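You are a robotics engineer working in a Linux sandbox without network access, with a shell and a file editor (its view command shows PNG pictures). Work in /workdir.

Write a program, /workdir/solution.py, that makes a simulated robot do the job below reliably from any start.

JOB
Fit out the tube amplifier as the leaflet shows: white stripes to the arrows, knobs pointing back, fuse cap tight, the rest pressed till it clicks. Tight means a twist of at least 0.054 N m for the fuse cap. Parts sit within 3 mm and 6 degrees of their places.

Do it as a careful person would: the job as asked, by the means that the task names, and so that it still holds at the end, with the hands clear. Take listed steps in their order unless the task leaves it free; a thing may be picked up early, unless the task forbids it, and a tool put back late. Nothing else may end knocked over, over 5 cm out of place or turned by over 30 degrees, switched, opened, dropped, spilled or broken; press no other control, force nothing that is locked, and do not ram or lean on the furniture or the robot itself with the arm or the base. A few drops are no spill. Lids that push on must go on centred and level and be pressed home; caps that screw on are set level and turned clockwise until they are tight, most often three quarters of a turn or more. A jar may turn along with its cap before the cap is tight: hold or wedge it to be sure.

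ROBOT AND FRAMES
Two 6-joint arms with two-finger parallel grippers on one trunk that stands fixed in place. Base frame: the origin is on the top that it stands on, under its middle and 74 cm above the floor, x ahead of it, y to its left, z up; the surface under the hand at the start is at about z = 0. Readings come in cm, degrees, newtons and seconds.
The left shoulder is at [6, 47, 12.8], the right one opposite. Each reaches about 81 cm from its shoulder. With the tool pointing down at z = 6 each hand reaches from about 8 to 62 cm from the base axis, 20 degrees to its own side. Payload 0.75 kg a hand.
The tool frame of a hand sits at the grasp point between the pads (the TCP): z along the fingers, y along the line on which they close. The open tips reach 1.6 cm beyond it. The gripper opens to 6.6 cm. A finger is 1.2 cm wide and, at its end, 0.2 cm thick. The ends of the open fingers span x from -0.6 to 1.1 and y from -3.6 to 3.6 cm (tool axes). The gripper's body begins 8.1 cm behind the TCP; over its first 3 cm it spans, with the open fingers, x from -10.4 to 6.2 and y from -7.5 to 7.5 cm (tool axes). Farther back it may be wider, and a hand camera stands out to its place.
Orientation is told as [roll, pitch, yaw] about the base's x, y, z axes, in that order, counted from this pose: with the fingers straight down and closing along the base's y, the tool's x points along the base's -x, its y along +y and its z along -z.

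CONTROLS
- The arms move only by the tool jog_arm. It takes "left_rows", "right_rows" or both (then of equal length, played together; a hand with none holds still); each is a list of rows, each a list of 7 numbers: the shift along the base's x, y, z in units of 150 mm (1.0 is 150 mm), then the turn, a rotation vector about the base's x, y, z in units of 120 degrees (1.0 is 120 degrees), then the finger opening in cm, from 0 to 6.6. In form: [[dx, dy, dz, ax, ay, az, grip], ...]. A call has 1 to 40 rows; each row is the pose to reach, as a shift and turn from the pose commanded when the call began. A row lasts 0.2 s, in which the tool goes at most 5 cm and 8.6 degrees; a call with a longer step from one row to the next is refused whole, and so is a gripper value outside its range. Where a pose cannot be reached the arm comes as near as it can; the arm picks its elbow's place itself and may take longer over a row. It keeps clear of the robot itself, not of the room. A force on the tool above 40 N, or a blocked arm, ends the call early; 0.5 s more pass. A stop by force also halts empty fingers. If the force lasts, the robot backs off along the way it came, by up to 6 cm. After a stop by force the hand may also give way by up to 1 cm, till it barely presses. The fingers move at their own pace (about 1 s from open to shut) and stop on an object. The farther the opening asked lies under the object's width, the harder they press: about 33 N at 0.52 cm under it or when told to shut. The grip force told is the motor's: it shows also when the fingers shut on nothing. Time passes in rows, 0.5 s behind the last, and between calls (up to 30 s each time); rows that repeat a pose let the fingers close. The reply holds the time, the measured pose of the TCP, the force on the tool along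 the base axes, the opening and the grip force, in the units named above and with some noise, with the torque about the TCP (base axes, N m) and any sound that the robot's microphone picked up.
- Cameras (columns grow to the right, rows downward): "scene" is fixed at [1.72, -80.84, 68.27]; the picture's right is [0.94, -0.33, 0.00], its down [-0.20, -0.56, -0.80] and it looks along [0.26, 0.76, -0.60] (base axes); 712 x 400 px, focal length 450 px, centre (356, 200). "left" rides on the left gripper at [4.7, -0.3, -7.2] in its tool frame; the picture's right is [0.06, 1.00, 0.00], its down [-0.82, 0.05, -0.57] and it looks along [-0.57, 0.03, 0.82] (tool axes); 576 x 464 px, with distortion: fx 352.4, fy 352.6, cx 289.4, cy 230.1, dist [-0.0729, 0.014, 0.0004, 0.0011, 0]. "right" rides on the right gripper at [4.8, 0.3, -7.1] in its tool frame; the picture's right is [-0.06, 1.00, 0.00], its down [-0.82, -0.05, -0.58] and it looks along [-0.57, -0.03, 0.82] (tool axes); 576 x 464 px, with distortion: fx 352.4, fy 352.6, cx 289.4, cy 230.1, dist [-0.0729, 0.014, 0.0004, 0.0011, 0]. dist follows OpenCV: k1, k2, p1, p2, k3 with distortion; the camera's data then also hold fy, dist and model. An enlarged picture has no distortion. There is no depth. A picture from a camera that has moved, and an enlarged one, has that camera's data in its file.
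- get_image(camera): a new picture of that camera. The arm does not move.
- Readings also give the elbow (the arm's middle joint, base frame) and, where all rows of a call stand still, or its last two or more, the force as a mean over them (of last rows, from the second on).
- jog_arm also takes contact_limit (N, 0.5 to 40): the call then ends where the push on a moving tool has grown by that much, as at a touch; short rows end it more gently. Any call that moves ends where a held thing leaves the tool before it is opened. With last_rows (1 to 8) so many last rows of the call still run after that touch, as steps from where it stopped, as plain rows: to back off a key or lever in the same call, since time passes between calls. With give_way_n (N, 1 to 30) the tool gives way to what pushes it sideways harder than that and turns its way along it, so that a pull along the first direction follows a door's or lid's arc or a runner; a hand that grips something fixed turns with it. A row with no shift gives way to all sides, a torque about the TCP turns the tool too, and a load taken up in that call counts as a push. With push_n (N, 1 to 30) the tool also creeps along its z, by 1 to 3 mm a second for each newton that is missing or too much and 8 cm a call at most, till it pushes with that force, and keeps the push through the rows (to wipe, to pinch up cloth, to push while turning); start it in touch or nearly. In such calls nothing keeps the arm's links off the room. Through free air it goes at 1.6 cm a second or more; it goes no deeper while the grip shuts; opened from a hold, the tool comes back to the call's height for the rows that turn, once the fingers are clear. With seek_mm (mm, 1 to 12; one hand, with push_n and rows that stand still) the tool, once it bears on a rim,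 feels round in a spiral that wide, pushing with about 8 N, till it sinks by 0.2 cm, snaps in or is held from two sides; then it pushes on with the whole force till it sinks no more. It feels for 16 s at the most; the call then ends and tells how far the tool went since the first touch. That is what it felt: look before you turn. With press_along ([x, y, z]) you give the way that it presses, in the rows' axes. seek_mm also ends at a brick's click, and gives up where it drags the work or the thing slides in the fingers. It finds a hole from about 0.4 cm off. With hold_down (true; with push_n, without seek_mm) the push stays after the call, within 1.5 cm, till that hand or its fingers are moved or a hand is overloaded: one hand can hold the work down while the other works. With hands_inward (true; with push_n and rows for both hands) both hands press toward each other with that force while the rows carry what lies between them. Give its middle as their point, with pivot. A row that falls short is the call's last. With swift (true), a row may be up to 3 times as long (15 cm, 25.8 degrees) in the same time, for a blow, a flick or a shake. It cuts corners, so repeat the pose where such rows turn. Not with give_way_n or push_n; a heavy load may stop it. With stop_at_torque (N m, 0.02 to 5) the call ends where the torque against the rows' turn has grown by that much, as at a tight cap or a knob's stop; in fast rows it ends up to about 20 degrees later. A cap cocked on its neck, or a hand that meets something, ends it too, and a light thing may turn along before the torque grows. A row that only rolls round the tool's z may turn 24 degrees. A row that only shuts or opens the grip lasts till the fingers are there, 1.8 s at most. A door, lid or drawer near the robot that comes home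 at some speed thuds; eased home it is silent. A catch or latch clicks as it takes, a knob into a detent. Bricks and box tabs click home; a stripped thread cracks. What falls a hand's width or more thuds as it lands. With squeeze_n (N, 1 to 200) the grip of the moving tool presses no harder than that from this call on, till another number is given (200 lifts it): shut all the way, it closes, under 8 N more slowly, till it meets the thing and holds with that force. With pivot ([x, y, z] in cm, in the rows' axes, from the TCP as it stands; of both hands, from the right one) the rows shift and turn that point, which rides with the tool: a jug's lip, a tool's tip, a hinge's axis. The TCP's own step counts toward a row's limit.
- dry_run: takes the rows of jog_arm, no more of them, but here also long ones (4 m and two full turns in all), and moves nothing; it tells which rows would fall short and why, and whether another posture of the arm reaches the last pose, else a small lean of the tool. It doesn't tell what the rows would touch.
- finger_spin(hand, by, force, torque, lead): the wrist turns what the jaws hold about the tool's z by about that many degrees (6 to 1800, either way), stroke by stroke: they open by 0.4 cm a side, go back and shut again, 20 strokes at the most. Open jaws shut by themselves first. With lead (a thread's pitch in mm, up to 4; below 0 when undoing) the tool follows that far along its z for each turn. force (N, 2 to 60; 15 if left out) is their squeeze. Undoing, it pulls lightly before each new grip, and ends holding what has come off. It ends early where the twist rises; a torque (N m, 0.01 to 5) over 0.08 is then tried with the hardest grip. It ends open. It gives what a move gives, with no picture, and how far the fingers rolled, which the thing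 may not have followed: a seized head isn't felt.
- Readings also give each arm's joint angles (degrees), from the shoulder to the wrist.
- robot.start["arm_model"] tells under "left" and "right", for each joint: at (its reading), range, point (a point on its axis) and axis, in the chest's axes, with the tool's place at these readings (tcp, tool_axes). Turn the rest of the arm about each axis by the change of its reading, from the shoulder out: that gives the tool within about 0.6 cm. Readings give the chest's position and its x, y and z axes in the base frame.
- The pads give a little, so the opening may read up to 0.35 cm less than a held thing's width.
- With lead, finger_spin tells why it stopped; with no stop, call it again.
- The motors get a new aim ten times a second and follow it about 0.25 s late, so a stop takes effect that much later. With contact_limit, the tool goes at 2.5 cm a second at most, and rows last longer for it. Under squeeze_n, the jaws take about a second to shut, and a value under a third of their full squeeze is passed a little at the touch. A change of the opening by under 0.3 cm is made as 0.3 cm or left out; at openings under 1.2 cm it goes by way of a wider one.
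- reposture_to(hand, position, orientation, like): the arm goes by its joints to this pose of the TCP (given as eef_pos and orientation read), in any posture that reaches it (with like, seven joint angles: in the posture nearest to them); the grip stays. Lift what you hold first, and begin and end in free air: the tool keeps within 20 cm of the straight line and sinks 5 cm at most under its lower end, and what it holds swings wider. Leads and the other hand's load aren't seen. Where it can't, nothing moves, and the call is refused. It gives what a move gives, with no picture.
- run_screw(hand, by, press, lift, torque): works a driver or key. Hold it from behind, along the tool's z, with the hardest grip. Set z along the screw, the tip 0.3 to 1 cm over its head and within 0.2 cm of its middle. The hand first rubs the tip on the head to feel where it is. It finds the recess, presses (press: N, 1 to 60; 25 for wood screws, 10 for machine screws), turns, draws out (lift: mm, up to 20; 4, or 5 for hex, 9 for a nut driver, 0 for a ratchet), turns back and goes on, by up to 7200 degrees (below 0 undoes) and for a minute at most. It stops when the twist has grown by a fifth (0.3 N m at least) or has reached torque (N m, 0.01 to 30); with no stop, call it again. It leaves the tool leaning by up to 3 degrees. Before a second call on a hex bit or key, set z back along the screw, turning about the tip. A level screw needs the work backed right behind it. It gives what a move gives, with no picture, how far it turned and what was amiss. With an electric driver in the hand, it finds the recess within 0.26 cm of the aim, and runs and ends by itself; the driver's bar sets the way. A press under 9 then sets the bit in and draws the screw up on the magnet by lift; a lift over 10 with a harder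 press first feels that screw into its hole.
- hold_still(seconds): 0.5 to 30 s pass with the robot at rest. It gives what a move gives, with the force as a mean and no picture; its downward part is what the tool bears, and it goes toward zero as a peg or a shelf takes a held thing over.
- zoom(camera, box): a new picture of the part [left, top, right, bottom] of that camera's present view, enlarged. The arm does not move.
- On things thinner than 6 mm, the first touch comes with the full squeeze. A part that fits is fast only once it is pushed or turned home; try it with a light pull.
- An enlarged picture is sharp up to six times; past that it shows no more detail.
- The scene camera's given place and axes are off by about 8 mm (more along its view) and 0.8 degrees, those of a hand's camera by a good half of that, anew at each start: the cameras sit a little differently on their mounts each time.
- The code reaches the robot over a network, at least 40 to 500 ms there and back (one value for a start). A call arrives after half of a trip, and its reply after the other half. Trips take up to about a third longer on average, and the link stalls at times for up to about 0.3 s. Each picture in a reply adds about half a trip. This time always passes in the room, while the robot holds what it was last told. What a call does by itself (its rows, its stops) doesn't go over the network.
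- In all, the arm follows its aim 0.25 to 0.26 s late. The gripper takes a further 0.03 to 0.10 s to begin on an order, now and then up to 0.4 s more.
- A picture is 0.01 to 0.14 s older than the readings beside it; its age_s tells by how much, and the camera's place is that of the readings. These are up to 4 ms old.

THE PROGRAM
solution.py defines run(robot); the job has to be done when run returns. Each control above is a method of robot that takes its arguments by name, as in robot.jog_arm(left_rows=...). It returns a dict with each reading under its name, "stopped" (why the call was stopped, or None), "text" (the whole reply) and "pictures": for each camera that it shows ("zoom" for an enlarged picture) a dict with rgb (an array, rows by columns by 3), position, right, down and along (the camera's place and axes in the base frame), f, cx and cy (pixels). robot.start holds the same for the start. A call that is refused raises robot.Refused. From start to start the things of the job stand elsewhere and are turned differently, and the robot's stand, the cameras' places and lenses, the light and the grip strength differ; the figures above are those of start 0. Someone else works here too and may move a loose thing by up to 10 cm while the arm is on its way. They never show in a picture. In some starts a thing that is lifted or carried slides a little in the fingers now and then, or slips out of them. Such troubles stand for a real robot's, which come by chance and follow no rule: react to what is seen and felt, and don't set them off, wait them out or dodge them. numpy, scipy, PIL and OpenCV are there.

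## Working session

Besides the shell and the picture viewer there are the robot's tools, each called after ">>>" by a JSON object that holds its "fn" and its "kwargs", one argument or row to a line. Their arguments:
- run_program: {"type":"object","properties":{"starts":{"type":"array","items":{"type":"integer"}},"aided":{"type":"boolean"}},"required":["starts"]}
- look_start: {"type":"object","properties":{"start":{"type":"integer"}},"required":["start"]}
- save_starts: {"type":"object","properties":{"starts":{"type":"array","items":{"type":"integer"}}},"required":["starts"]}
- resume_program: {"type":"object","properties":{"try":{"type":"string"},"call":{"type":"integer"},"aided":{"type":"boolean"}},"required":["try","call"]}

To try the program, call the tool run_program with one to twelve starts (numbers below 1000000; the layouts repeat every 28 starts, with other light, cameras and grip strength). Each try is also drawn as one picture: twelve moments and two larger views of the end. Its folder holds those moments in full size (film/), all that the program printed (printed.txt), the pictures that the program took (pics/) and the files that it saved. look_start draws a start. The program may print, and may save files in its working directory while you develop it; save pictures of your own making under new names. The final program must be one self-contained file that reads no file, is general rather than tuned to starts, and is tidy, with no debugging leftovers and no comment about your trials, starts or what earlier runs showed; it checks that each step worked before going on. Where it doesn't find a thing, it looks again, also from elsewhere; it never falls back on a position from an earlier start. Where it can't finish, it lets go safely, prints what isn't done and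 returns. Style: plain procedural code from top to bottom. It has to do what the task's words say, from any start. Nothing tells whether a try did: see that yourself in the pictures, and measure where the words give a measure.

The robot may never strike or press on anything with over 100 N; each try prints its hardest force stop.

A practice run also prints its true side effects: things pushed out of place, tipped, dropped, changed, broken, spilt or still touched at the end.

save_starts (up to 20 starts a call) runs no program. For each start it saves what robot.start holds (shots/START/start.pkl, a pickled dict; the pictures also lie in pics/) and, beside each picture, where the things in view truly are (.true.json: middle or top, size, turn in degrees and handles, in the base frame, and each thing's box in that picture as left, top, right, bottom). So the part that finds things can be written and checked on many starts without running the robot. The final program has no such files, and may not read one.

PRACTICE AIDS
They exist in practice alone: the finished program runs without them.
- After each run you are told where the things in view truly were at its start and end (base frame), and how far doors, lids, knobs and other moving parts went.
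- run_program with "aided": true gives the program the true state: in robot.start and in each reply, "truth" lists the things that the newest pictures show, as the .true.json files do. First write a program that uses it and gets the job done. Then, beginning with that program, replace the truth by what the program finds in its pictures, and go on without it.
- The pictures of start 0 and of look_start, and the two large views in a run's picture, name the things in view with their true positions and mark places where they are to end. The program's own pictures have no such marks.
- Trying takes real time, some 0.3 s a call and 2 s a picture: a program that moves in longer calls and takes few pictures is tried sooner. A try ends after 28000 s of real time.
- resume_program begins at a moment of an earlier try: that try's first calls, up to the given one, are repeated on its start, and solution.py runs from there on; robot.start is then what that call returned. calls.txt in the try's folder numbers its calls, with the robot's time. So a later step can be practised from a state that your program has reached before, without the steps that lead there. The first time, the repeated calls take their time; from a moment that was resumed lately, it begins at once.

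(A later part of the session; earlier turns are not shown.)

```bash
cd /workdir; cp -r src backup/src_11; cat src/01_geometry.py src/02_space.py src/03_motion.py
```

```text
"""Fit out the tube amplifier with two arms and their hand cameras.

The arms are first calibrated on the lettering of the chassis and the table is surveyed. Each part is
then found, picked up, passed to the other hand where reach or grasp ask for it, measured in the
fingers, pressed or screwed home and checked. Lengths are in cm, angles in radians, poses 4x4 matrices.
"""
import itertools

import cv2
import numpy as np
from scipy.sparse.csgraph import dijkstra
from scipy.spatial.transform import Rotation

DEG = np.pi / 180
X, Y, Z = 0, 1, 2
HANDS = ('left', 'right')
OTHER = {'left': 'right', 'right': 'left'}
RANDOM = np.random.default_rng(1)
cv2.setNumThreads(1)

world = {}  # all that is known about the robot and the table; filled in by begin()


class Setback(Exception):
    """A step did not work out; the message tells what was seen or felt."""


# ---------------------------------------------------------------- poses

def turn(axis, angle):
    """Rotation about a coordinate axis; an array of angles gives an array of poses."""
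    angle = np.asarray(angle, float)
    pose = np.zeros(angle.shape + (4, 4)) + np.eye(4)
    i, j = (axis + 1) % 3, (axis + 2) % 3
    pose[..., i, i] = pose[..., j, j] = np.cos(angle)
    pose[..., j, i] = np.sin(angle)
    pose[..., i, j] = -np.sin(angle)
    return pose


def shift(x, y, z):
    offset = np.stack(np.broadcast_arrays(x, y, z), -1)
    pose = np.zeros(offset.shape[:-1] + (4, 4)) + np.eye(4)
    pose[..., :3, 3] = offset
    return pose


def frame(rotation, origin):
    pose = np.zeros(np.shape(rotation)[:-2] + (4, 4)) + np.eye(4)
    pose[..., :3, :3] = rotation
    pose[..., :3, 3] = origin
    return pose


def inverse(pose):
    back = np.swapaxes(pose[..., :3, :3], -1, -2)
    return frame(back, -(back @ pose[..., :3, 3:])[..., 0])


def nudge(step):
    """Pose from six numbers: a rotation vector and a shift."""
    step = np.asarray(step, float)
    return frame(Rotation.from_rotvec(step[..., :3]).as_matrix(), step[..., 3:])


def rotation_vector(pose):
    return Rotation.from_matrix(pose[..., :3, :3]).as_rotvec()


def difference(a, b):
    """Rotation vector and shift, in base axes, that lead from pose a to pose b."""
    return np.concatenate([rotation_vector(b @ inverse(a)), b[..., :3, 3] - a[..., :3, 3]], -1)


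def apply(pose, points):
    """Points (n, 3) carried by one pose or by each of an array of poses."""
    points = np.asarray(points, float)
    if points.ndim == 1:
        return pose[..., :3, :3] @ points + pose[..., :3, 3]
    return points @ np.swapaxes(pose[..., :3, :3], -1, -2) + pose[..., None, :3, 3]


def length(vectors):
    return np.sqrt(np.square(vectors).sum(-1))


def unit(vectors):
    return vectors / np.maximum(length(vectors), 1e-9)[..., None]


def wrap(angle):
    return (angle + np.pi) % (2 * np.pi) - np.pi


def heading(vector):
    return np.arctan2(vector[..., Y], vector[..., X])


def angle_between(a, b):
    return np.arccos(np.clip((unit(a) * unit(b)).sum(-1), -1, 1))


def grid(*values):
    """All combinations of the values, as one flat array for each."""
    return [a.ravel() for a in np.meshgrid(*values, indexing='ij')]


def solve(residuals, size, rounds=6, outlier=2.0, start=None):
    """Robust Gauss-Newton fit of parameters with a unit normal prior; gives them and their covariance."""
    values = np.zeros(size) if start is None else start
    for _ in range(rounds):
        now = residuals(values)
        slope = np.array([residuals(values + 1e-3 * e) - now for e in np.eye(size)]).T / 1e-3
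        weight = 1 / (1 + (now / outlier) ** 2)
        normal = slope.T @ (slope * weight[:, None]) + np.eye(size)
        values = values - np.linalg.solve(normal, slope.T @ (weight * now) + values)
    return values, np.linalg.inv(normal)


# ---------------------------------------------------------------- kinematics

UPPER_ARM, ELBOW_STEP, FOREARM, HAND_LENGTH = 30.0, 5.955, 30.0, 19.97
SHOULDER = {'left': np.array([6, 47, 12.8]), 'right': np.array([6, -47, 12.8])}
JOINT_SIGN = {'left': np.array([-1, 1, 1, -1, 1, -1]), 'right': np.ones(6)}
JOINT_LOW = np.array([-150, -98, 21, -168, 12, -168]) * DEG
JOINT_HIGH = np.array([150, 66, 170, 168, 107, 168]) * DEG
JOINT_PLAY = np.array([0.2, 0.17, 0.17, 0.15, 0.1, 0.26]) * DEG  # the friction band of unloaded joints
JOINT_STIFFNESS = np.array([75, 230, 190, 40, 75, 22])  # N m per radian
FINGERS_DOWN = turn(Y, np.pi)


def links(hand, q):
    """Poses of upper arm, forearm and tool as the motors would tell them."""
    upper = shift(*SHOULDER[hand]) @ turn(Z, q[..., 0]) @ turn(Y, q[..., 1])
    fore = upper @ shift(ELBOW_STEP, 0, UPPER_ARM) @ turn(Y, q[..., 2])
    wrist = fore @ shift(0, 0, FOREARM) @ turn(Z, q[..., 3]) @ turn(Y, q[..., 4]) @ turn(Z, q[..., 5])
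    return upper, fore, wrist @ shift(0, 0, HAND_LENGTH)


def true_links(hand, q):
    arm = world[hand]
    upper, fore, tool = (arm['base'] @ link for link in links(hand, q + arm['offset']))
    return upper, fore, tool @ arm['fingers']


def tool_pose(hand, q=None):
    """Where the tool truly is at these joint readings, or now."""
    return true_links(hand, world[hand]['q'] if q is None else q)[2]


def joints_for(hand, pose):
    """Joint readings that bring the tool truly to the pose, and whether they are within reach."""
    pose = inverse(world[hand]['base']) @ pose @ inverse(world[hand]['fingers'])
    wrist = pose[..., :3, 3] - HAND_LENGTH * pose[..., :3, 2] - SHOULDER[hand]
    upper, lean = np.hypot(UPPER_ARM, ELBOW_STEP), np.arctan2(ELBOW_STEP, UPPER_ARM)
    cosine = (length(wrist) ** 2 - upper ** 2 - FOREARM ** 2) / (2 * upper * FOREARM)
    bend = np.arccos(np.clip(cosine, -1, 1))
    waist = heading(wrist)
    shoulder = (np.arctan2(length(wrist[..., :2]), wrist[..., Z]) - lean
                - np.arctan2(FOREARM * np.sin(bend), upper + FOREARM * np.cos(bend)))
    rest = turn(Y, -shoulder - bend - lean) @ turn(Z, -waist) @ pose
    q = np.stack([waist, shoulder, bend + lean, heading(rest[..., :3, 2]), np.arccos(np.clip(rest[..., 2, 2], -1, 1)),
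                  np.arctan2(rest[..., 2, 1], -rest[..., 2, 0])], -1) - world[hand]['offset']
    return q, joint_margin(q) > 0


def joint_margin(q):
    return np.minimum(q - JOINT_LOW, JOINT_HIGH - q).min(-1)


def refine_joints(hand, q, told, precision):
    """Sharpen coarse joint readings with the finer tool pose that is told beside them."""
    def residuals(step):
        return difference(links(hand, q + step * 0.3 * DEG)[2], told) / np.repeat(precision, 3)
    return q + solve(residuals, 6, rounds=2, outlier=1e6)[0] * 0.3 * DEG


# ---------------------------------------------------------------- room to move

OPEN = 6.6
FINGER_TIP = 1.6
RAIL_BALLS = [(side * (1.4 - 0.11 * abs(y)) - 0.15, y, -8.7, 1.5) for side in (-1, 1) for y in np.linspace(-6.3, 6.3, 7)]
BODY_BALLS = np.array(RAIL_BALLS + [(x, y, -8.05, 0.8) for x in (-1.25, 0.95) for y in (-6.85, 6.85)] + [
    (5, 0, -8.4, 1.3), (3, 0, -9.2, 1.3), (-8.8, -0.8, -11.3, 2.9), (-8.8, 0.8, -11.3, 2.9), (-5, 0, -12.5, 2),
    (0, 0, -12.5, 3.3), (0, 0, -16.5, 3)], float)
UPPER_BALLS = np.array([(0, 0, z, 4) for z in (5, 11, 17, 23, 29)], float)
FORE_BALLS = np.array([(0, 0, z, radius) for z, radius in ((30, 4.2), (26, 4), (22, 3.7), (17, 3.7), (12, 4), (6, 5), (0, 5.5))])
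ARM_BALL_COUNT = len(FORE_BALLS) + len(UPPER_BALLS)
TABLE_LEFT = 59  # a wall may stand right behind this edge


def finger_balls(opening, dense=False):
    """Both fingers as balls (x, y, z, radius) in the tool frame."""
    height = np.array([0.15, 0.55, 1.1, 1.8, 2.7, 3.9, 5.3, 6.8, 8.4])
    radius = np.array([0.15, 0.22, 0.32, 0.45, 0.6, 0.78, 0.95, 0.95, 0.9])
    if dense:
        height, radius = (np.interp(np.arange(0, 8.1, 0.25), np.arange(9), values) for values in (height, radius))
    across = np.minimum(0.65 + 0.3 * height, 2.75) - radius
    rails = np.linspace(-1, 1, 5 if dense else 3)
    return np.vstack([np.c_[0.1 + rail * across, side * (opening / 2 + 0.08 * height + radius), FINGER_TIP - height, radius]
                      [:4 if rail == 0 and not dense else None] for side in (-1, 1) for rail in rails])


def gripper_balls(opening):
    return np.vstack([finger_balls(opening), BODY_BALLS])


def carry(pose, balls):
    """Balls carried by one pose or by each of an array of poses."""
    centres = apply(pose, balls[:, :3])
    return np.concatenate([centres, np.broadcast_to(balls[:, 3:], centres.shape[:-1] + (1,))], -1)


def arm_balls(hand, q=None, opening=None, load=None):
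    """An arm as balls in the base frame: its load, its gripper, its forearm and its upper arm."""
    upper, fore, tool = true_links(hand, world[hand]['q'] if q is None else q)
    front = gripper_balls(world[hand]['width'] if opening is None else opening)
    front = front if load is None else np.vstack([load, front])
    return np.concatenate([carry(tool, front), carry(fore, FORE_BALLS), carry(upper, UPPER_BALLS)], -2)


def box(pose, half):
    return {'pose': pose, 'into': inverse(pose), 'half': np.array(half, float), 'round': False}


def cylinder(pose, radius, low, high):
    return dict(box(pose @ shift(0, 0, (low + high) / 2), (radius, radius, (high - low) / 2)), round=True)


def distance_to(solid, points):
    """Signed distance of points from a box or cylinder."""
    local = np.abs(points @ solid['into'][:3, :3].T + solid['into'][:3, 3])
    if solid['round']:
        local[..., X] = np.hypot(local[..., X], local[..., Y])
        local[..., Y] = -1e3
    local -= solid['half']
    x, y, z = local[..., X], local[..., Y], local[..., Z]
    outside = np.sqrt(np.maximum(x, 0) ** 2 + np.maximum(y, 0) ** 2 + np.maximum(z, 0) ** 2)
    return outside + np.minimum(np.maximum(np.maximum(x, y), z), 0)


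def gap_to_solids(balls, solids, enough=4.0):
    """Least distance of each set of balls from the solids; more than `enough` is not told apart."""
    gap = np.full(balls.shape[:-1], enough)
    centres, radius = balls[..., :3].reshape(-1, 3), balls[..., 3].ravel()
    lowest = centres[:, Z] - radius - enough
    for solid in solids:
        extent = np.abs(solid['pose'][:3, :3]) @ solid['half']
        near = np.flatnonzero(lowest < solid['pose'][Z, 3] + extent[Z])
        for axis in (X, Y):
            near = near[np.abs(centres[near, axis] - solid['pose'][axis, 3]) < extent[axis] + radius[near] + enough]
        gap.flat[near] = np.minimum(gap.flat[near], distance_to(solid, centres[near]) - radius[near])
    return gap.min(-1)


def gap_at(points, solids):
    return gap_to_solids(np.concatenate([points, 0 * points[..., :1]], -1)[..., None, :], solids)


def gap_between(a, b):
    """Least distance between sets of balls; leading dimensions broadcast."""
    a, b = a.astype(np.float32), b.astype(np.float32)
    square = (np.square(a[..., :3]).sum(-1)[..., None] + np.square(b[..., :3]).sum(-1)[..., None, :]
              - 2 * a[..., :3] @ np.swapaxes(b[..., :3], -1, -2))
    return (np.sqrt(np.maximum(square, 0)) - a[..., 3, None] - b[..., None, :, 3]).min((-1, -2))


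def gap_between_arms(a, b):
    """Least distance between two arms, less the extra berth that the robot gives its forearms."""
    a, b = a.copy(), b.copy()
    a[..., -ARM_BALL_COUNT:, 3] += 0.8
    b[..., -ARM_BALL_COUNT:, 3] += 0.8
    return gap_between(a, b)


def robot_stand():
    """The arms' pedestals and the post between them."""
    solids = [cylinder(np.eye(4), 5.2, 0, 5.5), cylinder(np.eye(4), 4.2, 0, 13), cylinder(shift(-12, 0, 0), 9, 54, 76),
              cylinder(shift(0.5, 0, 11) @ turn(Y, -21 * DEG), 3.5, 0, 55)]
    for x, y, _ in SHOULDER.values():
        solids += [cylinder(shift(x, y, 0), 11, 0, 1), cylinder(shift(x, y, 0), 6.5, 0, 17), box(shift(x - 12, y, 2.5), (9, 6, 2.5))]
    return solids


def surroundings(without=()):
    """Everything on the table as boxes and cylinders, leaving out the given parts."""
    solids = robot_stand() + world['fixtures'] + (chassis_solids(world['chassis']) if world['calibrated'] else [])
    for part in world['parts']:
        if part['holder'] is None and not any(part is other for other in without):
            solids += part_solids(part['kind'], part['pose'])
    return solids


def load_of(hand):
    """The held part as balls in the tool frame, if there is one."""
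    for part in world['parts']:
        if part['holder'] == hand:
            return carry(part['in_tool'], part_balls(part['kind']))
    return None


def clearance(hand, q, solids, opening=None, load=None, other=True):
    """Least distance of an arm from the solids, the table, itself and the other arm, for each row of q."""
    opening = world[hand]['width'] if opening is None else opening
    gaps, barred = [], cylinder(shift(*SHOULDER[hand][:2], 0), 11.9, -5, 10.3)  # the robot keeps its hand out of this
    for some in np.array_split(q.reshape(-1, 6), q.size // 1200 + 1):
        balls = arm_balls(hand, some, opening, load)
        front, _, behind = np.split(balls, [-2 - ARM_BALL_COUNT, 2 - ARM_BALL_COUNT], axis=1)  # the wrist lies between
        walls = np.minimum(np.minimum(world['back'] - balls[..., X], TABLE_LEFT - balls[..., Y]), balls[..., Z]) - balls[..., 3]
        found = [walls.min(-1), gap_to_solids(balls[:, :-len(UPPER_BALLS)], solids), gap_between(front, behind) - 1,
                 gap_to_solids(carry(links(hand, some)[2], gripper_balls(opening)), [barred])]
        if other:
            found.append(gap_between_arms(balls, arm_balls(OTHER[hand], load=load_of(OTHER[hand]))))
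        gaps.append(np.min(found, 0))
    return np.concatenate(gaps).reshape(q.shape[:-1])


# ---------------------------------------------------------------- motion

REST = np.array([0, -40, 110, 0, 100, 0]) * DEG
REST_ROWS = 4  # rows that the joints need to creep to their aim


def take_readings(reply):
    """Note where the arms are."""
    for hand in HANDS:
        arm = world[hand]
        q = np.array(reply[hand + '_joint angles'])[[0, 1, 3, 4, 5, 6]] * DEG * JOINT_SIGN[hand]
        told = frame(Rotation.from_euler('xyz', reply[hand + '_orientation'], degrees=True).as_matrix()
                     @ FINGERS_DOWN[:3, :3], reply[hand + '_eef_pos'])
        arm['q'] = refine_joints(hand, q, told, (0.05 * DEG, 0.01))
        arm['width'] = reply[hand + '_width']
        arm['force'] = np.array(reply[hand + '_force'])
    heard = reply.get('heard', '')
    if 'snap' in heard or 'pop' in heard:  # a part that has snapped in pops when it comes out again
        world['clicked'] = heard.rfind('snap') > heard.rfind('pop')
    for part in world['parts']:
        if part['holder'] is not None and world[part['holder']]['width'] < 0.5 * part['width']:
            forget(part)
            raise Setback(f"the {part['kind']} slipped out of the fingers")
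    return reply


def forget(part):
    """Note that a part has got away and may lie anywhere."""
    world['lost'].add(part['kind'])
    world['parts'] = [other for other in world['parts'] if other is not part]


def sag_at(q):
    """How far the soft joints give under the arm's weight."""
    fore = q[..., 1] + q[..., 2]
    hand_reach = np.sin(fore) * np.cos(q[..., 4]) + np.cos(fore) * np.sin(q[..., 4]) * np.cos(q[..., 3])
    elbow = 0.55 * np.sin(fore) + 0.11 * hand_reach
    sag = np.zeros(q.shape)
    sag[..., 1], sag[..., 2] = elbow + np.sin(q[..., 1] + 0.2), 1.15 * elbow
    return sag * DEG


def within_play(q, lead):
    """As much of a lead as the joints' friction, which grows with their load, can hold back."""
    play = JOINT_PLAY + 0.42 * np.abs(sag_at(q))
    return np.clip(lead, -play, play)


def command_for(hand, q, lead):
    """The pose to command so that the joints come to rest at q."""
    return links(hand, q + lead - sag_at(q))[2]


def jog(hand, path, strain=None, **options):
    """Command a list of joint positions, each joint leading by its play in the way that it goes.

    `strain` is how far beyond that the joints are commanded in order to push on something.
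    """
    arm = world[hand]
    leads = [arm['lead']]
    for q, step in zip(path, np.diff([arm['q']] + list(path), axis=0)):
        leads.append(within_play(q, leads[-1] + 8 * step))
    ramp = np.minimum(np.arange(1, len(path) + 1) / max(len(path) - 2, 1), 1)[:, None]
    beyond = leads[1:] + arm['strain'] + ramp * ((0 if strain is None else strain) - arm['strain'])
    steps = difference(command_for(hand, arm['q'], arm['lead'] + arm['strain']), command_for(hand, np.array(path), beyond))
    rows = np.c_[steps[:, 3:] / 15, steps[:, :3] / (120 * DEG), np.full(len(steps), arm['grip'])]
    arm.update(lead=np.zeros(6), strain=np.zeros(6))
    reply = take_readings(world['robot'].jog_arm(**{hand + '_rows': rows.tolist()}, **options))
    reply['cut_short'] = bool(reply['stopped']) or 'out of reach' in reply['text']
    if not reply['cut_short']:
        arm['lead'] = within_play(arm['q'], path[-1] + leads[-1] - arm['q'])
        arm['strain'] = (path[-1] + beyond[-1] - arm['q'] - arm['lead']) * (strain is not None)
    return reply


def strain_for(hand, point, force):
    """How far the soft joints have to be commanded beyond where they are to bear on a point with a force."""
    q, riding = world[hand]['q'], apply(inverse(tool_pose(hand)), point)
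    levers = (apply(tool_pose(hand, q + 1e-4 * np.eye(6)), riding) - point) / 1e-4
    return levers @ force / 100 / JOINT_STIFFNESS


def in_steps(hand, start, goal, stride):
    """Joint positions on the straight way from start (left out) to goal, at most a stride of the tool apart."""
    fine = start + (goal - start) * np.linspace(0, 1, 21)[:, None]
    tools = links(hand, fine)[2]
    steps = difference(tools[:-1], tools[1:])
    count = int(20 * max(length(steps[:, 3:]).max() / stride, length(steps[:, :3]).max() / (6.5 * DEG))) + 1
    return start + (goal - start) * np.linspace(0, 1, count + 1)[1:, None]


def follow(hand, corners, stride=3.5):
    """Go through the joint positions in straight lines; a stop on the way is a setback."""
    for corner in corners:
        world[hand]['trail'].append(world[hand]['q'])
        for _ in range(8):
            path = in_steps(hand, world[hand]['q'], corner, stride)
            reply = jog(hand, list(path[:24]) + [path[:24][-1]] * REST_ROWS)
            if reply['stopped']:
                raise Setback(f"the {hand} arm was stopped: {reply['stopped']}")
            if len(path) <= 24 or reply['cut_short']:
                break
        off = difference(tool_pose(hand), tool_pose(hand, corner))
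        if length(off[:3]) > 8 * DEG or length(off[3:]) > 3.5:
            raise Setback(f'the {hand} arm fell short of its aim')


def way_is_clear(hand, start, goal, solids, margin):
    path, load = in_steps(hand, start, goal, 1.2), load_of(hand)
    return all(clearance(hand, some, solids, load=load).min() > margin for some in (path[len(path) // 12::6], path))


def find_way(hand, start, goal, margin=1.5):
    """Corners of a free way between two joint positions, through a roadmap whose edges are tried when needed."""
    solids, load, ends = surroundings(), load_of(hand), np.array([start, goal])
    margins = np.minimum(margin, 0.8 * clearance(hand, ends, solids, load=load) - 0.02)
    if way_is_clear(hand, start, goal, solids, margin):
        return [goal]
    tools = tool_pose(hand, ends)[:, None]
    steps = np.array([2, 5, 10, 16])
    escapes = np.concatenate([shift(0, 0, steps) @ tools, tools @ shift(0, 0, -steps)], 1).reshape(-1, 4, 4)
    escapes, ok = joints_for(hand, escapes)
    share, spread = RANDOM.uniform(0, 1, (300, 1)).round(1), RANDOM.uniform(5, 40, (300, 1)) * DEG
    scatter = start + share * (goal - start) + spread * RANDOM.normal([0, -0.4, -0.2, 0, 0, 0], 0.7, (300, 6))
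    nodes = np.vstack([escapes[ok], np.clip(scatter, JOINT_LOW, JOINT_HIGH)])
    nodes = np.vstack([ends, nodes[clearance(hand, nodes, solids, load=load) > margin + 0.2]])
    margins = np.r_[margins, np.full(len(nodes) - 2, margin)]
    cost = length((nodes[:, None] - nodes) * [2, 2, 1.5, 0.7, 0.7, 0.5]) ** 1.4 + 0.15
    tried = np.zeros(cost.shape, bool)
    for _ in range(150):
        before, route = dijkstra(cost, indices=1, return_predecessors=True)[1], [0]
        while route[-1] > -1 and route[-1] != 1:
            route.append(before[route[-1]])
        if route[-1] != 1:
            break
        for a, b in zip(route, route[1:]):
            if not tried[a, b] and not way_is_clear(hand, nodes[a], nodes[b], solids, min(margins[a], margins[b])):
                cost[a, b] = cost[b, a] = np.inf
                break
            tried[a, b] = True
        else:
            return shortened(hand, list(nodes[route]), solids, margin)
    return None


def shortened(hand, corners, solids, margin):
    """The corners after the first, without those that can be cut."""
    kept = corners[:1]
    for corner, after in zip(corners[1:], corners[2:]):
        if not way_is_clear(hand, kept[-1], after, solids, margin):
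            kept.append(corner)
    return kept[1:] + corners[-1:]


def back_up(hand):
    """Take back the last leg that an arm has travelled, if that is still free."""
    trail = world[hand]['trail']
    if trail and way_is_clear(hand, world[hand]['q'], trail[-1], surroundings(), 0.7):
        follow(hand, trail[-1:])
        del trail[-2:]


def travel(hand, goal):
    """Go to a joint position round whatever is in the way; if need be, the other arm makes room or this one backs up."""
    for attempt in range(10):
        way = find_way(hand, world[hand]['q'], goal)
        if way is not None:
            follow(hand, way)
            return
        if np.abs(world[OTHER[hand]]['q'] - REST).max() > 5 * DEG and goal is not REST:
            travel(OTHER[hand], REST)
        elif attempt > 1:
            back_up(hand)
    raise Setback(f'there is no free way for the {hand} arm')


def line_to(hand, goal, stride):
    """Joint positions that lead the tool in a straight line from where it is to a pose."""
    start = tool_pose(hand)
    step = difference(start, goal)
    count = int(max(length(step[3:]) / stride, length(step[:3]) / (5 * DEG))) + 1
    share = np.linspace(0, 1, count + 1)[1:, None]
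    poses = frame(nudge(step * share)[:, :3, :3] @ start[:3, :3], start[:3, 3] + step[3:] * share)
    path = joints_for(hand, poses)[0]
    if np.abs(np.diff(np.vstack([world[hand]['q'], path]), axis=0)).max() > 35 * DEG or joint_margin(path[-1]) < -5 * DEG:
        raise Setback(f'the {hand} arm cannot go straight there')
    return list(path)


def glide(hand, goal, stride=1.5, **options):
    """Move the tool in a straight line."""
    path = line_to(hand, goal, stride)
    return jog(hand, path + path[-1:] * REST_ROWS, **options)


def settle(hand, goal, point=(0, 0, 0)):
    """Correct the tool's pose till a point that rides with it is near enough, asking less with each try."""
    for enough in (0.07, 0.08, 0.11, 0.16, 0.24, 0.33, 0.45):
        now = tool_pose(hand)
        if max(length(apply(goal, point) - apply(now, point)), 5 * length(difference(now, goal)[:3])) < enough:
            return
        if length(world[hand]['force']) > 20 or glide(hand, goal)['stopped']:
            break
    raise Setback(f'the {hand} hand is held up on its way')


def set_fingers(hand, opening, **options):
    """Open or shut the fingers and wait for them; gives the width that they reach."""
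    world[hand]['grip'] = float(np.clip(opening, 0, OPEN))
    jog(hand, [world[hand]['q']] * 3, **options)
    return world[hand]['width']
```

```bash
cd /workdir; cat src/04_pictures.py src/05_chassis.py src/06_parts.py
```

```text
# ---------------------------------------------------------------- pictures

def told_camera_pose(picture):
    axes = np.array([picture['right'], picture['down'], picture['along']]).T
    return frame(Rotation.from_matrix(axes).as_matrix(), picture['position'])


def camera_pose(hand, q):
    return tool_pose(hand, q) @ world[hand]['mount']


def project(picture, points, pose=None):
    """Pixels at which points in the base frame appear."""
    pose = picture['pose'] if pose is None else pose
    local = (np.asarray(points) - pose[:3, 3]) @ pose[:3, :3]
    depth = np.maximum(local[..., Z], 0.01)
    x, y = local[..., X] / depth, local[..., Y] / depth
    if 'dist' in picture:
        k1, k2, p1, p2, _ = picture['dist']
        square = np.minimum(x * x + y * y, 3)
        radial = 1 + k1 * square + k2 * square ** 2
        x, y = (x * radial + 2 * p1 * x * y + p2 * (square + 2 * x * x),
                y * radial + 2 * p2 * x * y + p1 * (square + 2 * y * y))
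    return np.stack([picture['cx'] + picture['f'] * x, picture['cy'] + picture.get('fy', picture['f']) * y], -1)


def inside(picture, pixels, border=1):
    height, width = picture['rgb'].shape[:2]
    return ((pixels[..., 0] >= border) & (pixels[..., 0] < width - 1 - border)
            & (pixels[..., 1] >= border) & (pixels[..., 1] < height - 1 - border))


def sample(image, pixels):
    """Image values at an array of pixel positions."""
    flat = np.clip(pixels, -9, 9999).reshape(-1, 2).astype(np.float32)
    padded = np.resize(flat, (len(flat) // 1024 + 1, 1024, 2))
    values = cv2.remap(image, padded, None, cv2.INTER_LINEAR, borderMode=cv2.BORDER_REPLICATE)
    return values.reshape((-1,) + image.shape[2:])[:len(flat)].reshape(pixels.shape[:-1] + image.shape[2:])


def take_picture(hand, around=None, radius=None):
    """A picture from a hand's camera, enlarged about a ball of the given centre and radius if there is one."""
    arm = world[hand]
    if around is None:
        picture = world['robot'].get_image(camera=hand)['pictures'][hand]
    else:
        pose = camera_pose(hand, arm['q'])
        size = np.array(arm['lens']['rgb'].shape[1::-1])
        half = np.clip(arm['lens']['f'] * radius / length(around - pose[:3, 3]) / size[1], 1 / 12, 1 / 2) * size
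        middle = np.clip(project(arm['lens'], around, pose), half, size - half)
        corners = np.r_[middle - half, middle + half].round().astype(int).tolist()
        picture = world['robot'].zoom(camera=hand, box=corners)['pictures']['zoom']
    picture = dict(picture, hand=hand, read=arm['q'])
    arm['q'] = place_picture(picture)
    return dict(picture, stance={h: (world[h]['q'], world[h]['width']) for h in HANDS})


def place_picture(picture):
    """Give a picture the joint positions that its camera's told pose stands for, and its true pose."""
    hand = picture['hand']
    told = shift(*-world[hand]['told_shift']) @ told_camera_pose(picture) @ inverse(world[hand]['told_mount'])
    picture['q'] = refine_joints(hand, picture['read'], told, (0.01 * DEG, 0.01))
    picture['pose'] = camera_pose(hand, picture['q'])
    return picture['q']


def cameras_looking(target, distance, slant, azimuth, roll):
    """Camera poses that have the target a little above the picture's middle, clear of the fingers."""
    return (shift(*target) @ turn(Z, azimuth) @ turn(Y, slant) @ shift(0, 0, distance) @ turn(Y, np.pi)
            @ turn(Z, roll) @ turn(X, -8 * DEG))


def viewpoints(hand, cameras, margin=2.0, other=True):
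    """Those of the camera poses that the hand can take: their indices and joint positions."""
    q, ok = joints_for(hand, cameras @ inverse(world[hand]['mount']))
    index = np.flatnonzero(ok)
    index = index[clearance(hand, q[index], surroundings(), OPEN, load_of(hand), other) > margin]
    return index, q[index]


def outline_mask(picture, balls, grow=0.0):
    """Pixels covered by the convex hull of some balls; those beside or behind the camera are left out."""
    pose = picture['pose']
    mask = np.zeros(picture['rgb'].shape[:2], np.uint8)
    angles = np.arange(0, 360, 30) * DEG
    sight = unit(balls[:, :3] - pose[:3, 3])
    across = unit(np.cross(sight, pose[:3, Y]))
    rims = balls[:, None, :3] + (balls[:, 3] + grow)[:, None, None] * (
        np.cos(angles)[:, None] * across[:, None] + np.sin(angles)[:, None] * np.cross(sight, across)[:, None])
    rims = rims[unit(rims - pose[:3, 3]) @ pose[:3, Z] > 0.3]
    if len(rims) > 2:
        cv2.fillConvexPoly(mask, cv2.convexHull(project(picture, rims).round().astype(np.int32)), 1)
    return mask > 0


def robot_mask(picture, grow=0.15):
    """Pixels in which the robot's fingers and arms hide the scene."""
    if 'robot' not in picture:
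        picture['robot'] = np.zeros(picture['rgb'].shape[:2], bool)
        for hand, (q, width) in picture['stance'].items():
            fingers = np.split(carry(tool_pose(hand, q), finger_balls(width)), 2)
            for finger in fingers:
                picture['robot'] |= outline_mask(picture, finger, grow)
            others = arm_balls(hand, q, width)[2 * len(fingers[0]):]
            for ball in others[len(BODY_BALLS) if hand == picture['hand'] else 0:]:
                picture['robot'] |= outline_mask(picture, ball[None], 1.0)
    return picture['robot']


# ---------------------------------------------------------------- the chassis
# Its frame lies on the table under its middle, x along it and y towards the back, where the transformers are.

DECK = 5.2
SOCKET_TOP = DECK + 1.35
OCTAL_SOCKETS = [(10, 7), (12.8, 0), (-0.4, 0), (6, 0)]
PREAMP_SOCKETS = [(-12.8, 0), (-6.8, 0)]
SHAFTS = [(-11.5, -6.4), (-4, -6.4)]
FUSE_HOLDER, PILOT_POST = (11.2, -6.6), (4, -6.6)
LABELS = [('PREAMP', -12.85, -2.1, 0.73), ('PREAMP', -6.825, -2.1, 0.73), ('POWER', -0.42, -2.79, 0.83),
          ('POWER', 5.97, -2.79, 0.83), ('RECTIFIER', 12.75, -2.79, 0.75), ('FILTER', 9.98, 4.225, 0.825),
          ('VOLUME', -11.54, -8.99, 0.833), ('TONE', -4.025, -8.99, 0.833), ('PILOT', 3.985, -8.99, 0.833),
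          ('FUSE', 11.19, -8.99, 0.833)]
LETTER_WIDTH = dict(A=72, C=72, E=66, F=61, I=27, L=61, M=83, N=72, O=77, P=66, R=72, S=66, T=61, U=72, V=66, W=94)
PLAN_SCALE = 20  # pixels per cm in the drawing of the deck


def lettering(word):
    """A word in bold capitals, 100 pixels to the em."""
    letters = []
    for letter in word:
        image = cv2.putText(np.zeros((130, 130), np.uint8), letter, (15, 100), cv2.FONT_HERSHEY_SIMPLEX, 3, 255, 15)
        x, y, w, h = cv2.boundingRect(image)
        side = 1 if letter in 'ATVW' else 7 if letter == 'I' else 5
        letters.append(np.pad(cv2.resize(image[y:y + h, x:x + w], (LETTER_WIDTH[letter] - 2 * side, 69)),
                              ((0, 0), (side, side))))
    return cv2.GaussianBlur(np.hstack(letters), (0, 0), 3)


def draw_deck():
    """The light marks on the deck from above; columns run along x and rows against y."""
    size = (32 * PLAN_SCALE + 1, 20 * PLAN_SCALE + 1)
    plan = np.zeros(size[::-1], np.uint8)

    def pixel(points):
        return np.array(points) * [PLAN_SCALE, -PLAN_SCALE] + [16 * PLAN_SCALE, 10 * PLAN_SCALE]

    def fill(points, shade=255):
        cv2.fillConvexPoly(plan, (pixel(points) * 16).round().astype(np.int32), shade, cv2.LINE_AA, 4)

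    def disc(centre, radius, shade):
        angles = np.arange(0, 360, 10) * DEG
        fill(np.add(centre, (radius - 0.03) * np.c_[np.cos(angles), np.sin(angles)]), shade)

    for word, x, y, em in LABELS:
        text, scale = lettering(word), em * PLAN_SCALE / 100
        place = np.c_[scale * np.eye(2), pixel((x, y)) - scale * (np.array(text.shape[::-1]) - 1) / 2]
        np.maximum(plan, cv2.warpAffine(text, place, size), out=plan)
    for (x, y), angle in itertools.product(SHAFTS, range(-120, 121, 30)):
        half, near, far = (0.04, 1.87, 2.2) if angle else (0.09, 1.84, 2.59)
        tick = [(-half, near, 0), (half, near, 0), (half, far, 0), (-half, far, 0)]
        fill(apply(shift(x - 0.015, y, 0) @ turn(Z, angle * DEG), tick)[:, :2])
    for x, y in OCTAL_SOCKETS:
        fill([(x - 0.33, y - 2.36), (x + 0.33, y - 2.36), (x, y - 1.79)])
        disc((x, y), 1.64, 230)
        disc((x, y), 0.48, 0)
        for angle in (22.5 + 45 * np.arange(8)) * DEG:
            disc((x + 0.8725 * np.cos(angle), y + 0.8725 * np.sin(angle)), 0.137, 0)
    for centre in PREAMP_SOCKETS:
        disc(centre, 1.23, 130)
        disc(centre, 0.7, 0)
    return cv2.GaussianBlur(plan.astype(np.float32), (0, 0), 0.9)


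def deck_marks(plan):
    """Pieces of the drawing that can be found again in pictures: their places and their patterns."""
    spots = [(x, y, DECK, 0.4 * em * len(word) if len(word) < 9 else 2.2, 0.4) for word, x, y, em in LABELS]
    spots += [(x, y, SOCKET_TOP, 1.15, 1.15) for x, y in OCTAL_SOCKETS]
    for x, y in SHAFTS:
        spots += [(x, y + 2.1, DECK, 1.35, 0.65), (x - 1.95, y, DECK, 0.45, 1.35), (x + 1.95, y, DECK, 0.45, 1.35)]
    marks = []
    for x, y, z, half_x, half_y in spots:
        size = (2 * int(half_x * PLAN_SCALE) + 1, 2 * int(half_y * PLAN_SCALE) + 1)
        marks.append((np.array([x, y, z]), cv2.getRectSubPix(plan, size, ((16 + x) * PLAN_SCALE, (10 - y) * PLAN_SCALE))))
    return marks


def from_above(picture, image, plane, half_size, scale, pose=None):
    """The image as seen square on to a plane, and which of its pixels are in the picture."""
    columns, rows = np.meshgrid(np.arange(-half_size[0], half_size[0] + 1), np.arange(half_size[1], -half_size[1] - 1, -1))
    pixels = project(picture, apply(plane, np.stack([columns, rows, 0 * rows], -1) / scale), pose)
    return sample(image, pixels), inside(picture, pixels)


def peak(scores):
    """Highest score and its position (column, row), to a fraction of a pixel; None on the border."""
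    row, column = np.unravel_index(scores.argmax(), scores.shape)
    if not (0 < row < scores.shape[0] - 1 and 0 < column < scores.shape[1] - 1):
        return scores.max(), None
    sides = np.array([scores[row, column - 1:column + 2], scores[row - 1:row + 2, column]])
    bend = np.minimum(sides[:, 0] - 2 * sides[:, 1] + sides[:, 2], -1e-9)
    return scores.max(), np.array([column, row]) + 0.5 * (sides[:, 0] - sides[:, 2]) / bend


def match_marks(picture, camera, search):
    """Marks of the deck and the pixels at which they are seen, for a camera pose in the chassis frame."""
    grey = picture['rgb'].astype(np.float32).mean(2)
    reach = int(search * PLAN_SCALE)
    places, pixels = [], []
    for place, pattern in world['marks']:
        half = np.array(pattern.shape[::-1]) // 2 + reach
        if not inside(picture, project(picture, place, camera), -search * picture['f'] / 25):
            continue
        patch, seen = from_above(picture, grey, shift(*place), half, PLAN_SCALE, camera)
        scores = cv2.matchTemplate(patch, pattern, cv2.TM_CCOEFF_NORMED)
        scores[cv2.matchTemplate(1 - seen.astype(np.float32), np.ones_like(pattern), cv2.TM_CCORR) > 0.5] = 0
        score, at = peak(scores)
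        if score > 0.62 and at is not None:
            places.append(place)
            pixels.append(project(picture, place + np.r_[(at - reach) * [1, -1], 0] / PLAN_SCALE, camera))
    return np.reshape(places, (-1, 3)), np.reshape(pixels, (-1, 2))


def fit_camera(picture, camera, places, pixels, doubt, noise):
    """The camera pose that explains the marks' pixels best, within a doubt (angle, distance) of the given one."""
    scale = np.repeat(doubt, 3)
    step = solve(lambda s: (project(picture, places, camera @ nudge(s * scale)) - pixels).ravel() / noise, 6)[0]
    return camera @ nudge(step * scale)


def read_marks(picture, camera, searches=(2.5, 0.8, 0.3)):
    """Close in on the deck's marks from a rough camera pose: gives the pose, the marks and their pixels."""
    for search in searches:
        places, pixels = match_marks(picture, camera, search)
        if len(places) < 4:
            return None
        misses = pixels - project(picture, places, camera)
        agree = length(misses[:, None] - misses) < 0.04 * picture['f']
        agree = agree[agree.sum(1).argmax()]
        noise = (0.4 + search) * picture['f'] / 350
        camera = fit_camera(picture, camera, places[agree], pixels[agree], (3 * DEG, 2), noise)
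    good = length(pixels - project(picture, places, camera)) < 1.2 * picture['f'] / 350
    return (camera, places[good], pixels[good]) if good.sum() >= 4 else None


def socket_discs(picture):
    """Places at which the picture shows something like the light disc of an octal socket."""
    scale, half, pose = 8, np.array([240, 240]), picture['pose']
    middle = pose[:3, 3] + pose[:3, Z] * (SOCKET_TOP - pose[Z, 3]) / min(pose[Z, Z], -0.3)
    plane = shift(middle[X], middle[Y], SOCKET_TOP)
    view, seen = from_above(picture, picture['rgb'].astype(np.float32).mean(2), plane, half, scale)
    light = np.log(cv2.GaussianBlur(view, (0, 0), 1) + 10)
    angles = np.arange(0, 360, 30) * DEG
    rims = [[np.roll(light, (radius * scale * way).round().astype(int), (0, 1)) for radius in (1.25, 2.1)]
            for way in np.c_[np.cos(angles), np.sin(angles)]]
    scores = cv2.GaussianBlur(np.sort([inner - outer for inner, outer in rims], 0)[1] * seen, (0, 0), 1.5)
    rows, columns = np.nonzero((scores > 0.12) & (scores == cv2.dilate(scores, np.ones((21, 21)))))
    best = np.argsort(-scores[rows, columns])[:6]
    return middle[:2] + (np.c_[columns, rows][best] - half) * [1, -1] / scale


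def guess_chassis(picture):
    """Chassis poses that put two or more sockets on discs in the picture, the likeliest first."""
    discs, sockets = socket_discs(picture), np.array(OCTAL_SOCKETS)
    guesses = []
    for (a, b), (c, d) in itertools.product(itertools.combinations(sockets, 2), itertools.permutations(discs, 2)):
        if abs(length(d - c) / length(b - a) - 1) < 0.12:
            pose = shift(*(c + d) / 2, 0) @ turn(Z, heading(d - c) - heading(b - a)) @ shift(*-(a + b) / 2, 0)
            misses = length(apply(pose, np.c_[sockets, np.zeros(4)])[:, None, :2] - discs).min(1)
            guesses.append((np.minimum(misses, 1.5).sum(), pose))
    return [pose for _, pose in sorted(guesses, key=lambda guess: guess[0])]


def find_chassis(pictures):
    """The chassis' pose from whichever of the pictures shows most of its marks, or None."""
    best, most = None, 7
    for picture in pictures:
        for guess in guess_chassis(picture)[:4]:
            found = read_marks(picture, inverse(guess) @ picture['pose'])
            if found is not None and len(found[1]) > most:
                best, most = level(picture['pose'] @ inverse(found[0]) @ shift(0, 0, DECK)), len(found[1])
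    return best


def level(pose):
    """The nearest pose that stands flat on the table."""
    return shift(pose[X, 3], pose[Y, 3], 0) @ turn(Z, heading(pose[:3, X]))


def calibrate(sightings):
    """Fit joint offsets, camera mounts, arm bases and the chassis' place to the marks seen; gives the misfit."""
    doubts = [np.array([1, 1, 1, 3, 3, 3]) * DEG, np.array([0.6 * DEG] * 3 + [0.35, 0.35, 0.8]),
              np.array([0.15 * DEG] * 3 + [0.1] * 3)]
    common_doubt, chassis_doubt = np.array([0.5 * DEG] * 2 + [0.5]), np.array([3 * DEG, 3, 3])
    chassis = world['chassis']

    def adopt(values):
        roll, pitch, height = values[36:39] * common_doubt
        for hand, own in zip(HANDS, values[:36].reshape(2, 3, 6) * doubts):
            arm, shoulder = world[hand], shift(*SHOULDER[hand])
            arm['offset'], arm['mount'] = own[0], arm['told_mount'] @ nudge(own[1])
            arm['base'] = nudge([roll, pitch, 0, 0, 0, height]) @ shoulder @ nudge(own[2]) @ inverse(shoulder)
        yaw, x, y = values[39:] * chassis_doubt
        world['chassis'] = chassis @ shift(x, y, 0) @ turn(Z, yaw)

    def residuals(values):
        adopt(values)
        misses = []
        for hand in HANDS:
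            own = [sighting for sighting in sightings if sighting[0]['hand'] == hand]
            cameras = inverse(world['chassis']) @ camera_pose(hand, np.reshape([p['q'] for p, _, _ in own], (-1, 6)))
            misses += [(project(picture, places, camera) - pixels).ravel() * 350 / picture['f'] / 0.4
                       for (picture, places, pixels), camera in zip(own, cameras)]
        return np.concatenate(misses)

    values = solve(residuals, 42, rounds=3, outlier=1e3)[0]
    values = solve(residuals, 42, rounds=4, start=values)[0]
    return 0.4 * np.percentile(np.abs(residuals(values)), 90)


def over_deck(points):
    return (np.abs(apply(inverse(world['chassis']), points)[..., :2]) < (16, 10)).all(-1)


def chassis_solids(chassis):
    """The chassis' body, its two transformers, and the sockets and posts on its deck."""
    solids = [box(chassis @ shift(0, 0, DECK / 2), (16, 10, DECK / 2)),
              box(chassis @ shift(-11.1, 7, 5.3), (3.7, 2.7, 5.3)), box(chassis @ shift(-0.7, 6.9, 6), (4.8, 2.9, 6))]
    posts = [(spot, 1.65, SOCKET_TOP) for spot in OCTAL_SOCKETS] + [(spot, 1.25, DECK + 0.8) for spot in PREAMP_SOCKETS]
    posts += [(spot, 0.35, DECK + 1.55) for spot in SHAFTS] + [(FUSE_HOLDER, 0.7, DECK + 2.05), (PILOT_POST, 0.6, DECK + 1)]
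    return solids + [cylinder(chassis @ shift(x, y, 0), radius, DECK, top) for (x, y), radius, top in posts]


# ---------------------------------------------------------------- the parts
# A part's frame lies in its seat, z up along its axis and x towards its white mark. Its outline runs
# from the bottom to the top as (height, radius, material of the stretch that begins there).

OCTAL_PLUG = [(-1.3, 0, None), (-1.3, 0.4, None), (-1.15, 0.98, None)]
OUTLINES = {
    'capacitor': OCTAL_PLUG + [(0, 0.98, 'black'), (0, 1.6, 'black'), (1.16, 1.6, 'blue'), (1.18, 1.73, 'blue'),
                               (6.75, 1.73, 'blue'), (7, 1.4, None), (7, 0, None)],
    'rectifier': OCTAL_PLUG + [(0, 0.98, 'brown'), (0, 1.64, 'brown'), (2.2, 1.64, 'glass'), (2.22, 1.5, 'glass'),
                               (5.2, 2.17, 'glass'), (6.2, 2.17, 'glass'), (8.2, 1.57, 'glass'), (9.4, 1.53, 'glass'),
                               (10.15, 1.05, 'glass'), (10.6, 0, None)],
    'power': OCTAL_PLUG + [(0, 0.98, 'black'), (0, 1.64, 'black'), (1.95, 1.64, 'glass'), (1.97, 1.53, 'glass'),
                           (7.1, 1.55, 'glass'), (7.85, 1.05, 'glass'), (8.3, 0, None)],
    'preamp': [(-0.7, 0, None), (-0.7, 0.6, None), (0, 0.6, 'glass'), (0, 0.9, 'glass'), (0.2, 1.04, 'glass'),
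               (3.9, 1.04, 'glass'), (4.25, 0.75, 'glass'), (4.6, 0.15, None), (4.9, 0.12, None), (4.9, 0, None)],
    'shield': [(0, 0, None), (0, 1.4, 'silver'), (6, 1.4, None), (6, 0, None)],
    'fuse': [(0, 0, 'silver'), (0, 0.3, 'silver'), (0.65, 0.31, 'glass'), (2.55, 0.31, 'silver'), (3.2, 0.3, 'silver'),
             (3.2, 0, None)],
    'cap': [(0, 0, 'black'), (0, 1.13, 'black'), (2.4, 1.13, 'black'), (2.58, 1.03, 'black'), (2.7, 0, None)],
    'jewel': [(0, 0, 'wine'), (0, 0.72, None), (0, 0.95, None), (1.1, 0.95, None), (1.1, 0.8, 'red'), (1.55, 0.67, 'red'),
              (1.83, 0.35, 'red'), (1.83, 0, None)],
    'knob': [(0, 0, 'maroon'), (0, 1.59, 'maroon'), (0.2, 1.59, 'maroon'), (0.55, 1.25, 'maroon'), (1.85, 1.12, 'maroon'),
             (2, 1, 'maroon'), (2, 0, None)],
}
MARKS = {  # the white mark's middle line from (height, radius) to (height, radius), and its width
    'capacitor': ((0.25, 1.64), (0.95, 1.64), 0.4), 'rectifier': ((0.3, 1.68), (1.9, 1.68), 0.4),
    'power': ((0.3, 1.68), (1.7, 1.68), 0.4), 'knob': ((2.03, 0.45), (2.03, 1.15), 0.24),
}
JOBS = [('capacitor', OCTAL_SOCKETS[0], DECK + 1.45), ('rectifier', OCTAL_SOCKETS[1], DECK + 1.45),
        ('power', OCTAL_SOCKETS[2], DECK + 1.45), ('power', OCTAL_SOCKETS[3], DECK + 1.45),
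        ('preamp', PREAMP_SOCKETS[0], DECK + 0.8), ('preamp', PREAMP_SOCKETS[1], DECK + 0.8),
        ('shield', PREAMP_SOCKETS[0], DECK), ('shield', PREAMP_SOCKETS[1], DECK),
        ('fuse', FUSE_HOLDER, DECK), ('cap', FUSE_HOLDER, DECK + 0.9), ('jewel', PILOT_POST, DECK + 0.2),
        ('knob', SHAFTS[0], DECK + 0.4), ('knob', SHAFTS[1], DECK + 0.4)]
ENTRY = {'capacitor': 1.25, 'rectifier': 1.25, 'power': 1.25, 'preamp': 0.7, 'shield': 5.7, 'fuse': 2.05, 'cap': 2.35,
         'jewel': 0.8, 'knob': 1.15}  # how high over its seat a part can first touch
SHORT_PARTS, PLUGGED_PARTS = ('cap', 'jewel', 'knob'), ('capacitor', 'rectifier', 'power')
BLOCK_HALF, BLOCK_TOP = (9.5, 7.2), 2.0
LEAFLET_LEAN, LEAFLET_DEPTH = 28 * DEG, 21  # it stands with its back to the wall


def outline(kind):
    """Heights and radii of the corners of a part's outline."""
    return np.array([corner[:2] for corner in OUTLINES[kind]], float).T


def radius_at(kind, height):
    heights, radii = outline(kind)
    return np.interp(height, heights + 1e-6 * np.arange(len(heights)), radii)


def middle_of(kind):
    return np.array([0, 0, outline(kind)[0][[0, -1]].mean()])


def size_of(kind):
    """Radius of the ball about the part's middle that holds it."""
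    heights, radii = outline(kind)
    return np.hypot(heights - middle_of(kind)[Z], radii).max()


def part_solids(kind, pose):
    heights, radii = outline(kind)
    if kind == 'rectifier':
        return [cylinder(pose, radii.max(), heights[0], 7.8), cylinder(pose, radius_at(kind, 7.8), 7.8, heights[-1])]
    return [cylinder(pose, radii.max(), heights[0], heights[-1])]


def part_balls(kind):
    heights, radii = outline(kind)
    along = np.arange(heights[0] + 0.3, heights[-1], 0.5)
    radius = np.minimum(radius_at(kind, along), np.minimum(along - heights[0], heights[-1] - along) + 0.1)
    return np.c_[0 * along, 0 * along, along, radius]


def rest_poses(kind):
    """The ways in which a part can rest on a level top, its middle over the origin; a long one not on its head."""
    heights, radii = outline(kind)
    corners = np.c_[np.r_[radii, -radii], np.r_[heights, heights] - middle_of(kind)[Z]]
    tilts = np.arange(0, 181) * DEG
    rise = (corners @ [np.sin(tilts), -np.cos(tilts)]).max(0)
    padded = np.r_[rise[1], rise, rise[-2]]
    stable = (rise <= padded[:-2]) & (rise <= padded[2:]) & ((kind in SHORT_PARTS) | (tilts < 150 * DEG))
    return shift(0, 0, rise[stable]) @ turn(Y, tilts[stable]) @ shift(*-middle_of(kind))


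def surface_of(kind):
    """Patches of a part's surface: their places, normals, areas and materials."""
    step = 0.2 + 0.1 * size_of(kind)
    patches = []
    for (low, inner, material), (high, outer, _) in zip(OUTLINES[kind], OUTLINES[kind][1:]):
        span = np.hypot(high - low, outer - inner)
        rings = int(round(span / step)) or int(span > 0.3)
        for share in (np.arange(rings) + 0.5) / max(rings, 1):
            height, radius = low + share * (high - low), inner + share * (outer - inner)
            count = int(2 * np.pi * radius / step) + 3
            for angle in (np.arange(count) + len(patches) % 3 / 3) * 2 * np.pi / count:
                out = np.array([np.cos(angle), np.sin(angle)])
                patches.append((np.r_[radius * out, height], np.r_[(high - low) * out, inner - outer] / span,
                                2 * np.pi * radius * span / rings / count, material))
    return patches


def pose_of(part):
    return part['pose'] if part['holder'] is None else tool_pose(part['holder']) @ part['in_tool']


def seat_of(job):
    """Where a part is to end: stripes to the front, pointers to the back."""
    kind, (x, y), height = job
    return world['chassis'] @ shift(x, y, height) @ turn(Z, (90 if kind == 'knob' else -90) * DEG)


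def turned_over(kind, pose):
    return pose @ shift(*middle_of(kind)) @ turn(X, np.pi) @ shift(*-middle_of(kind))
```

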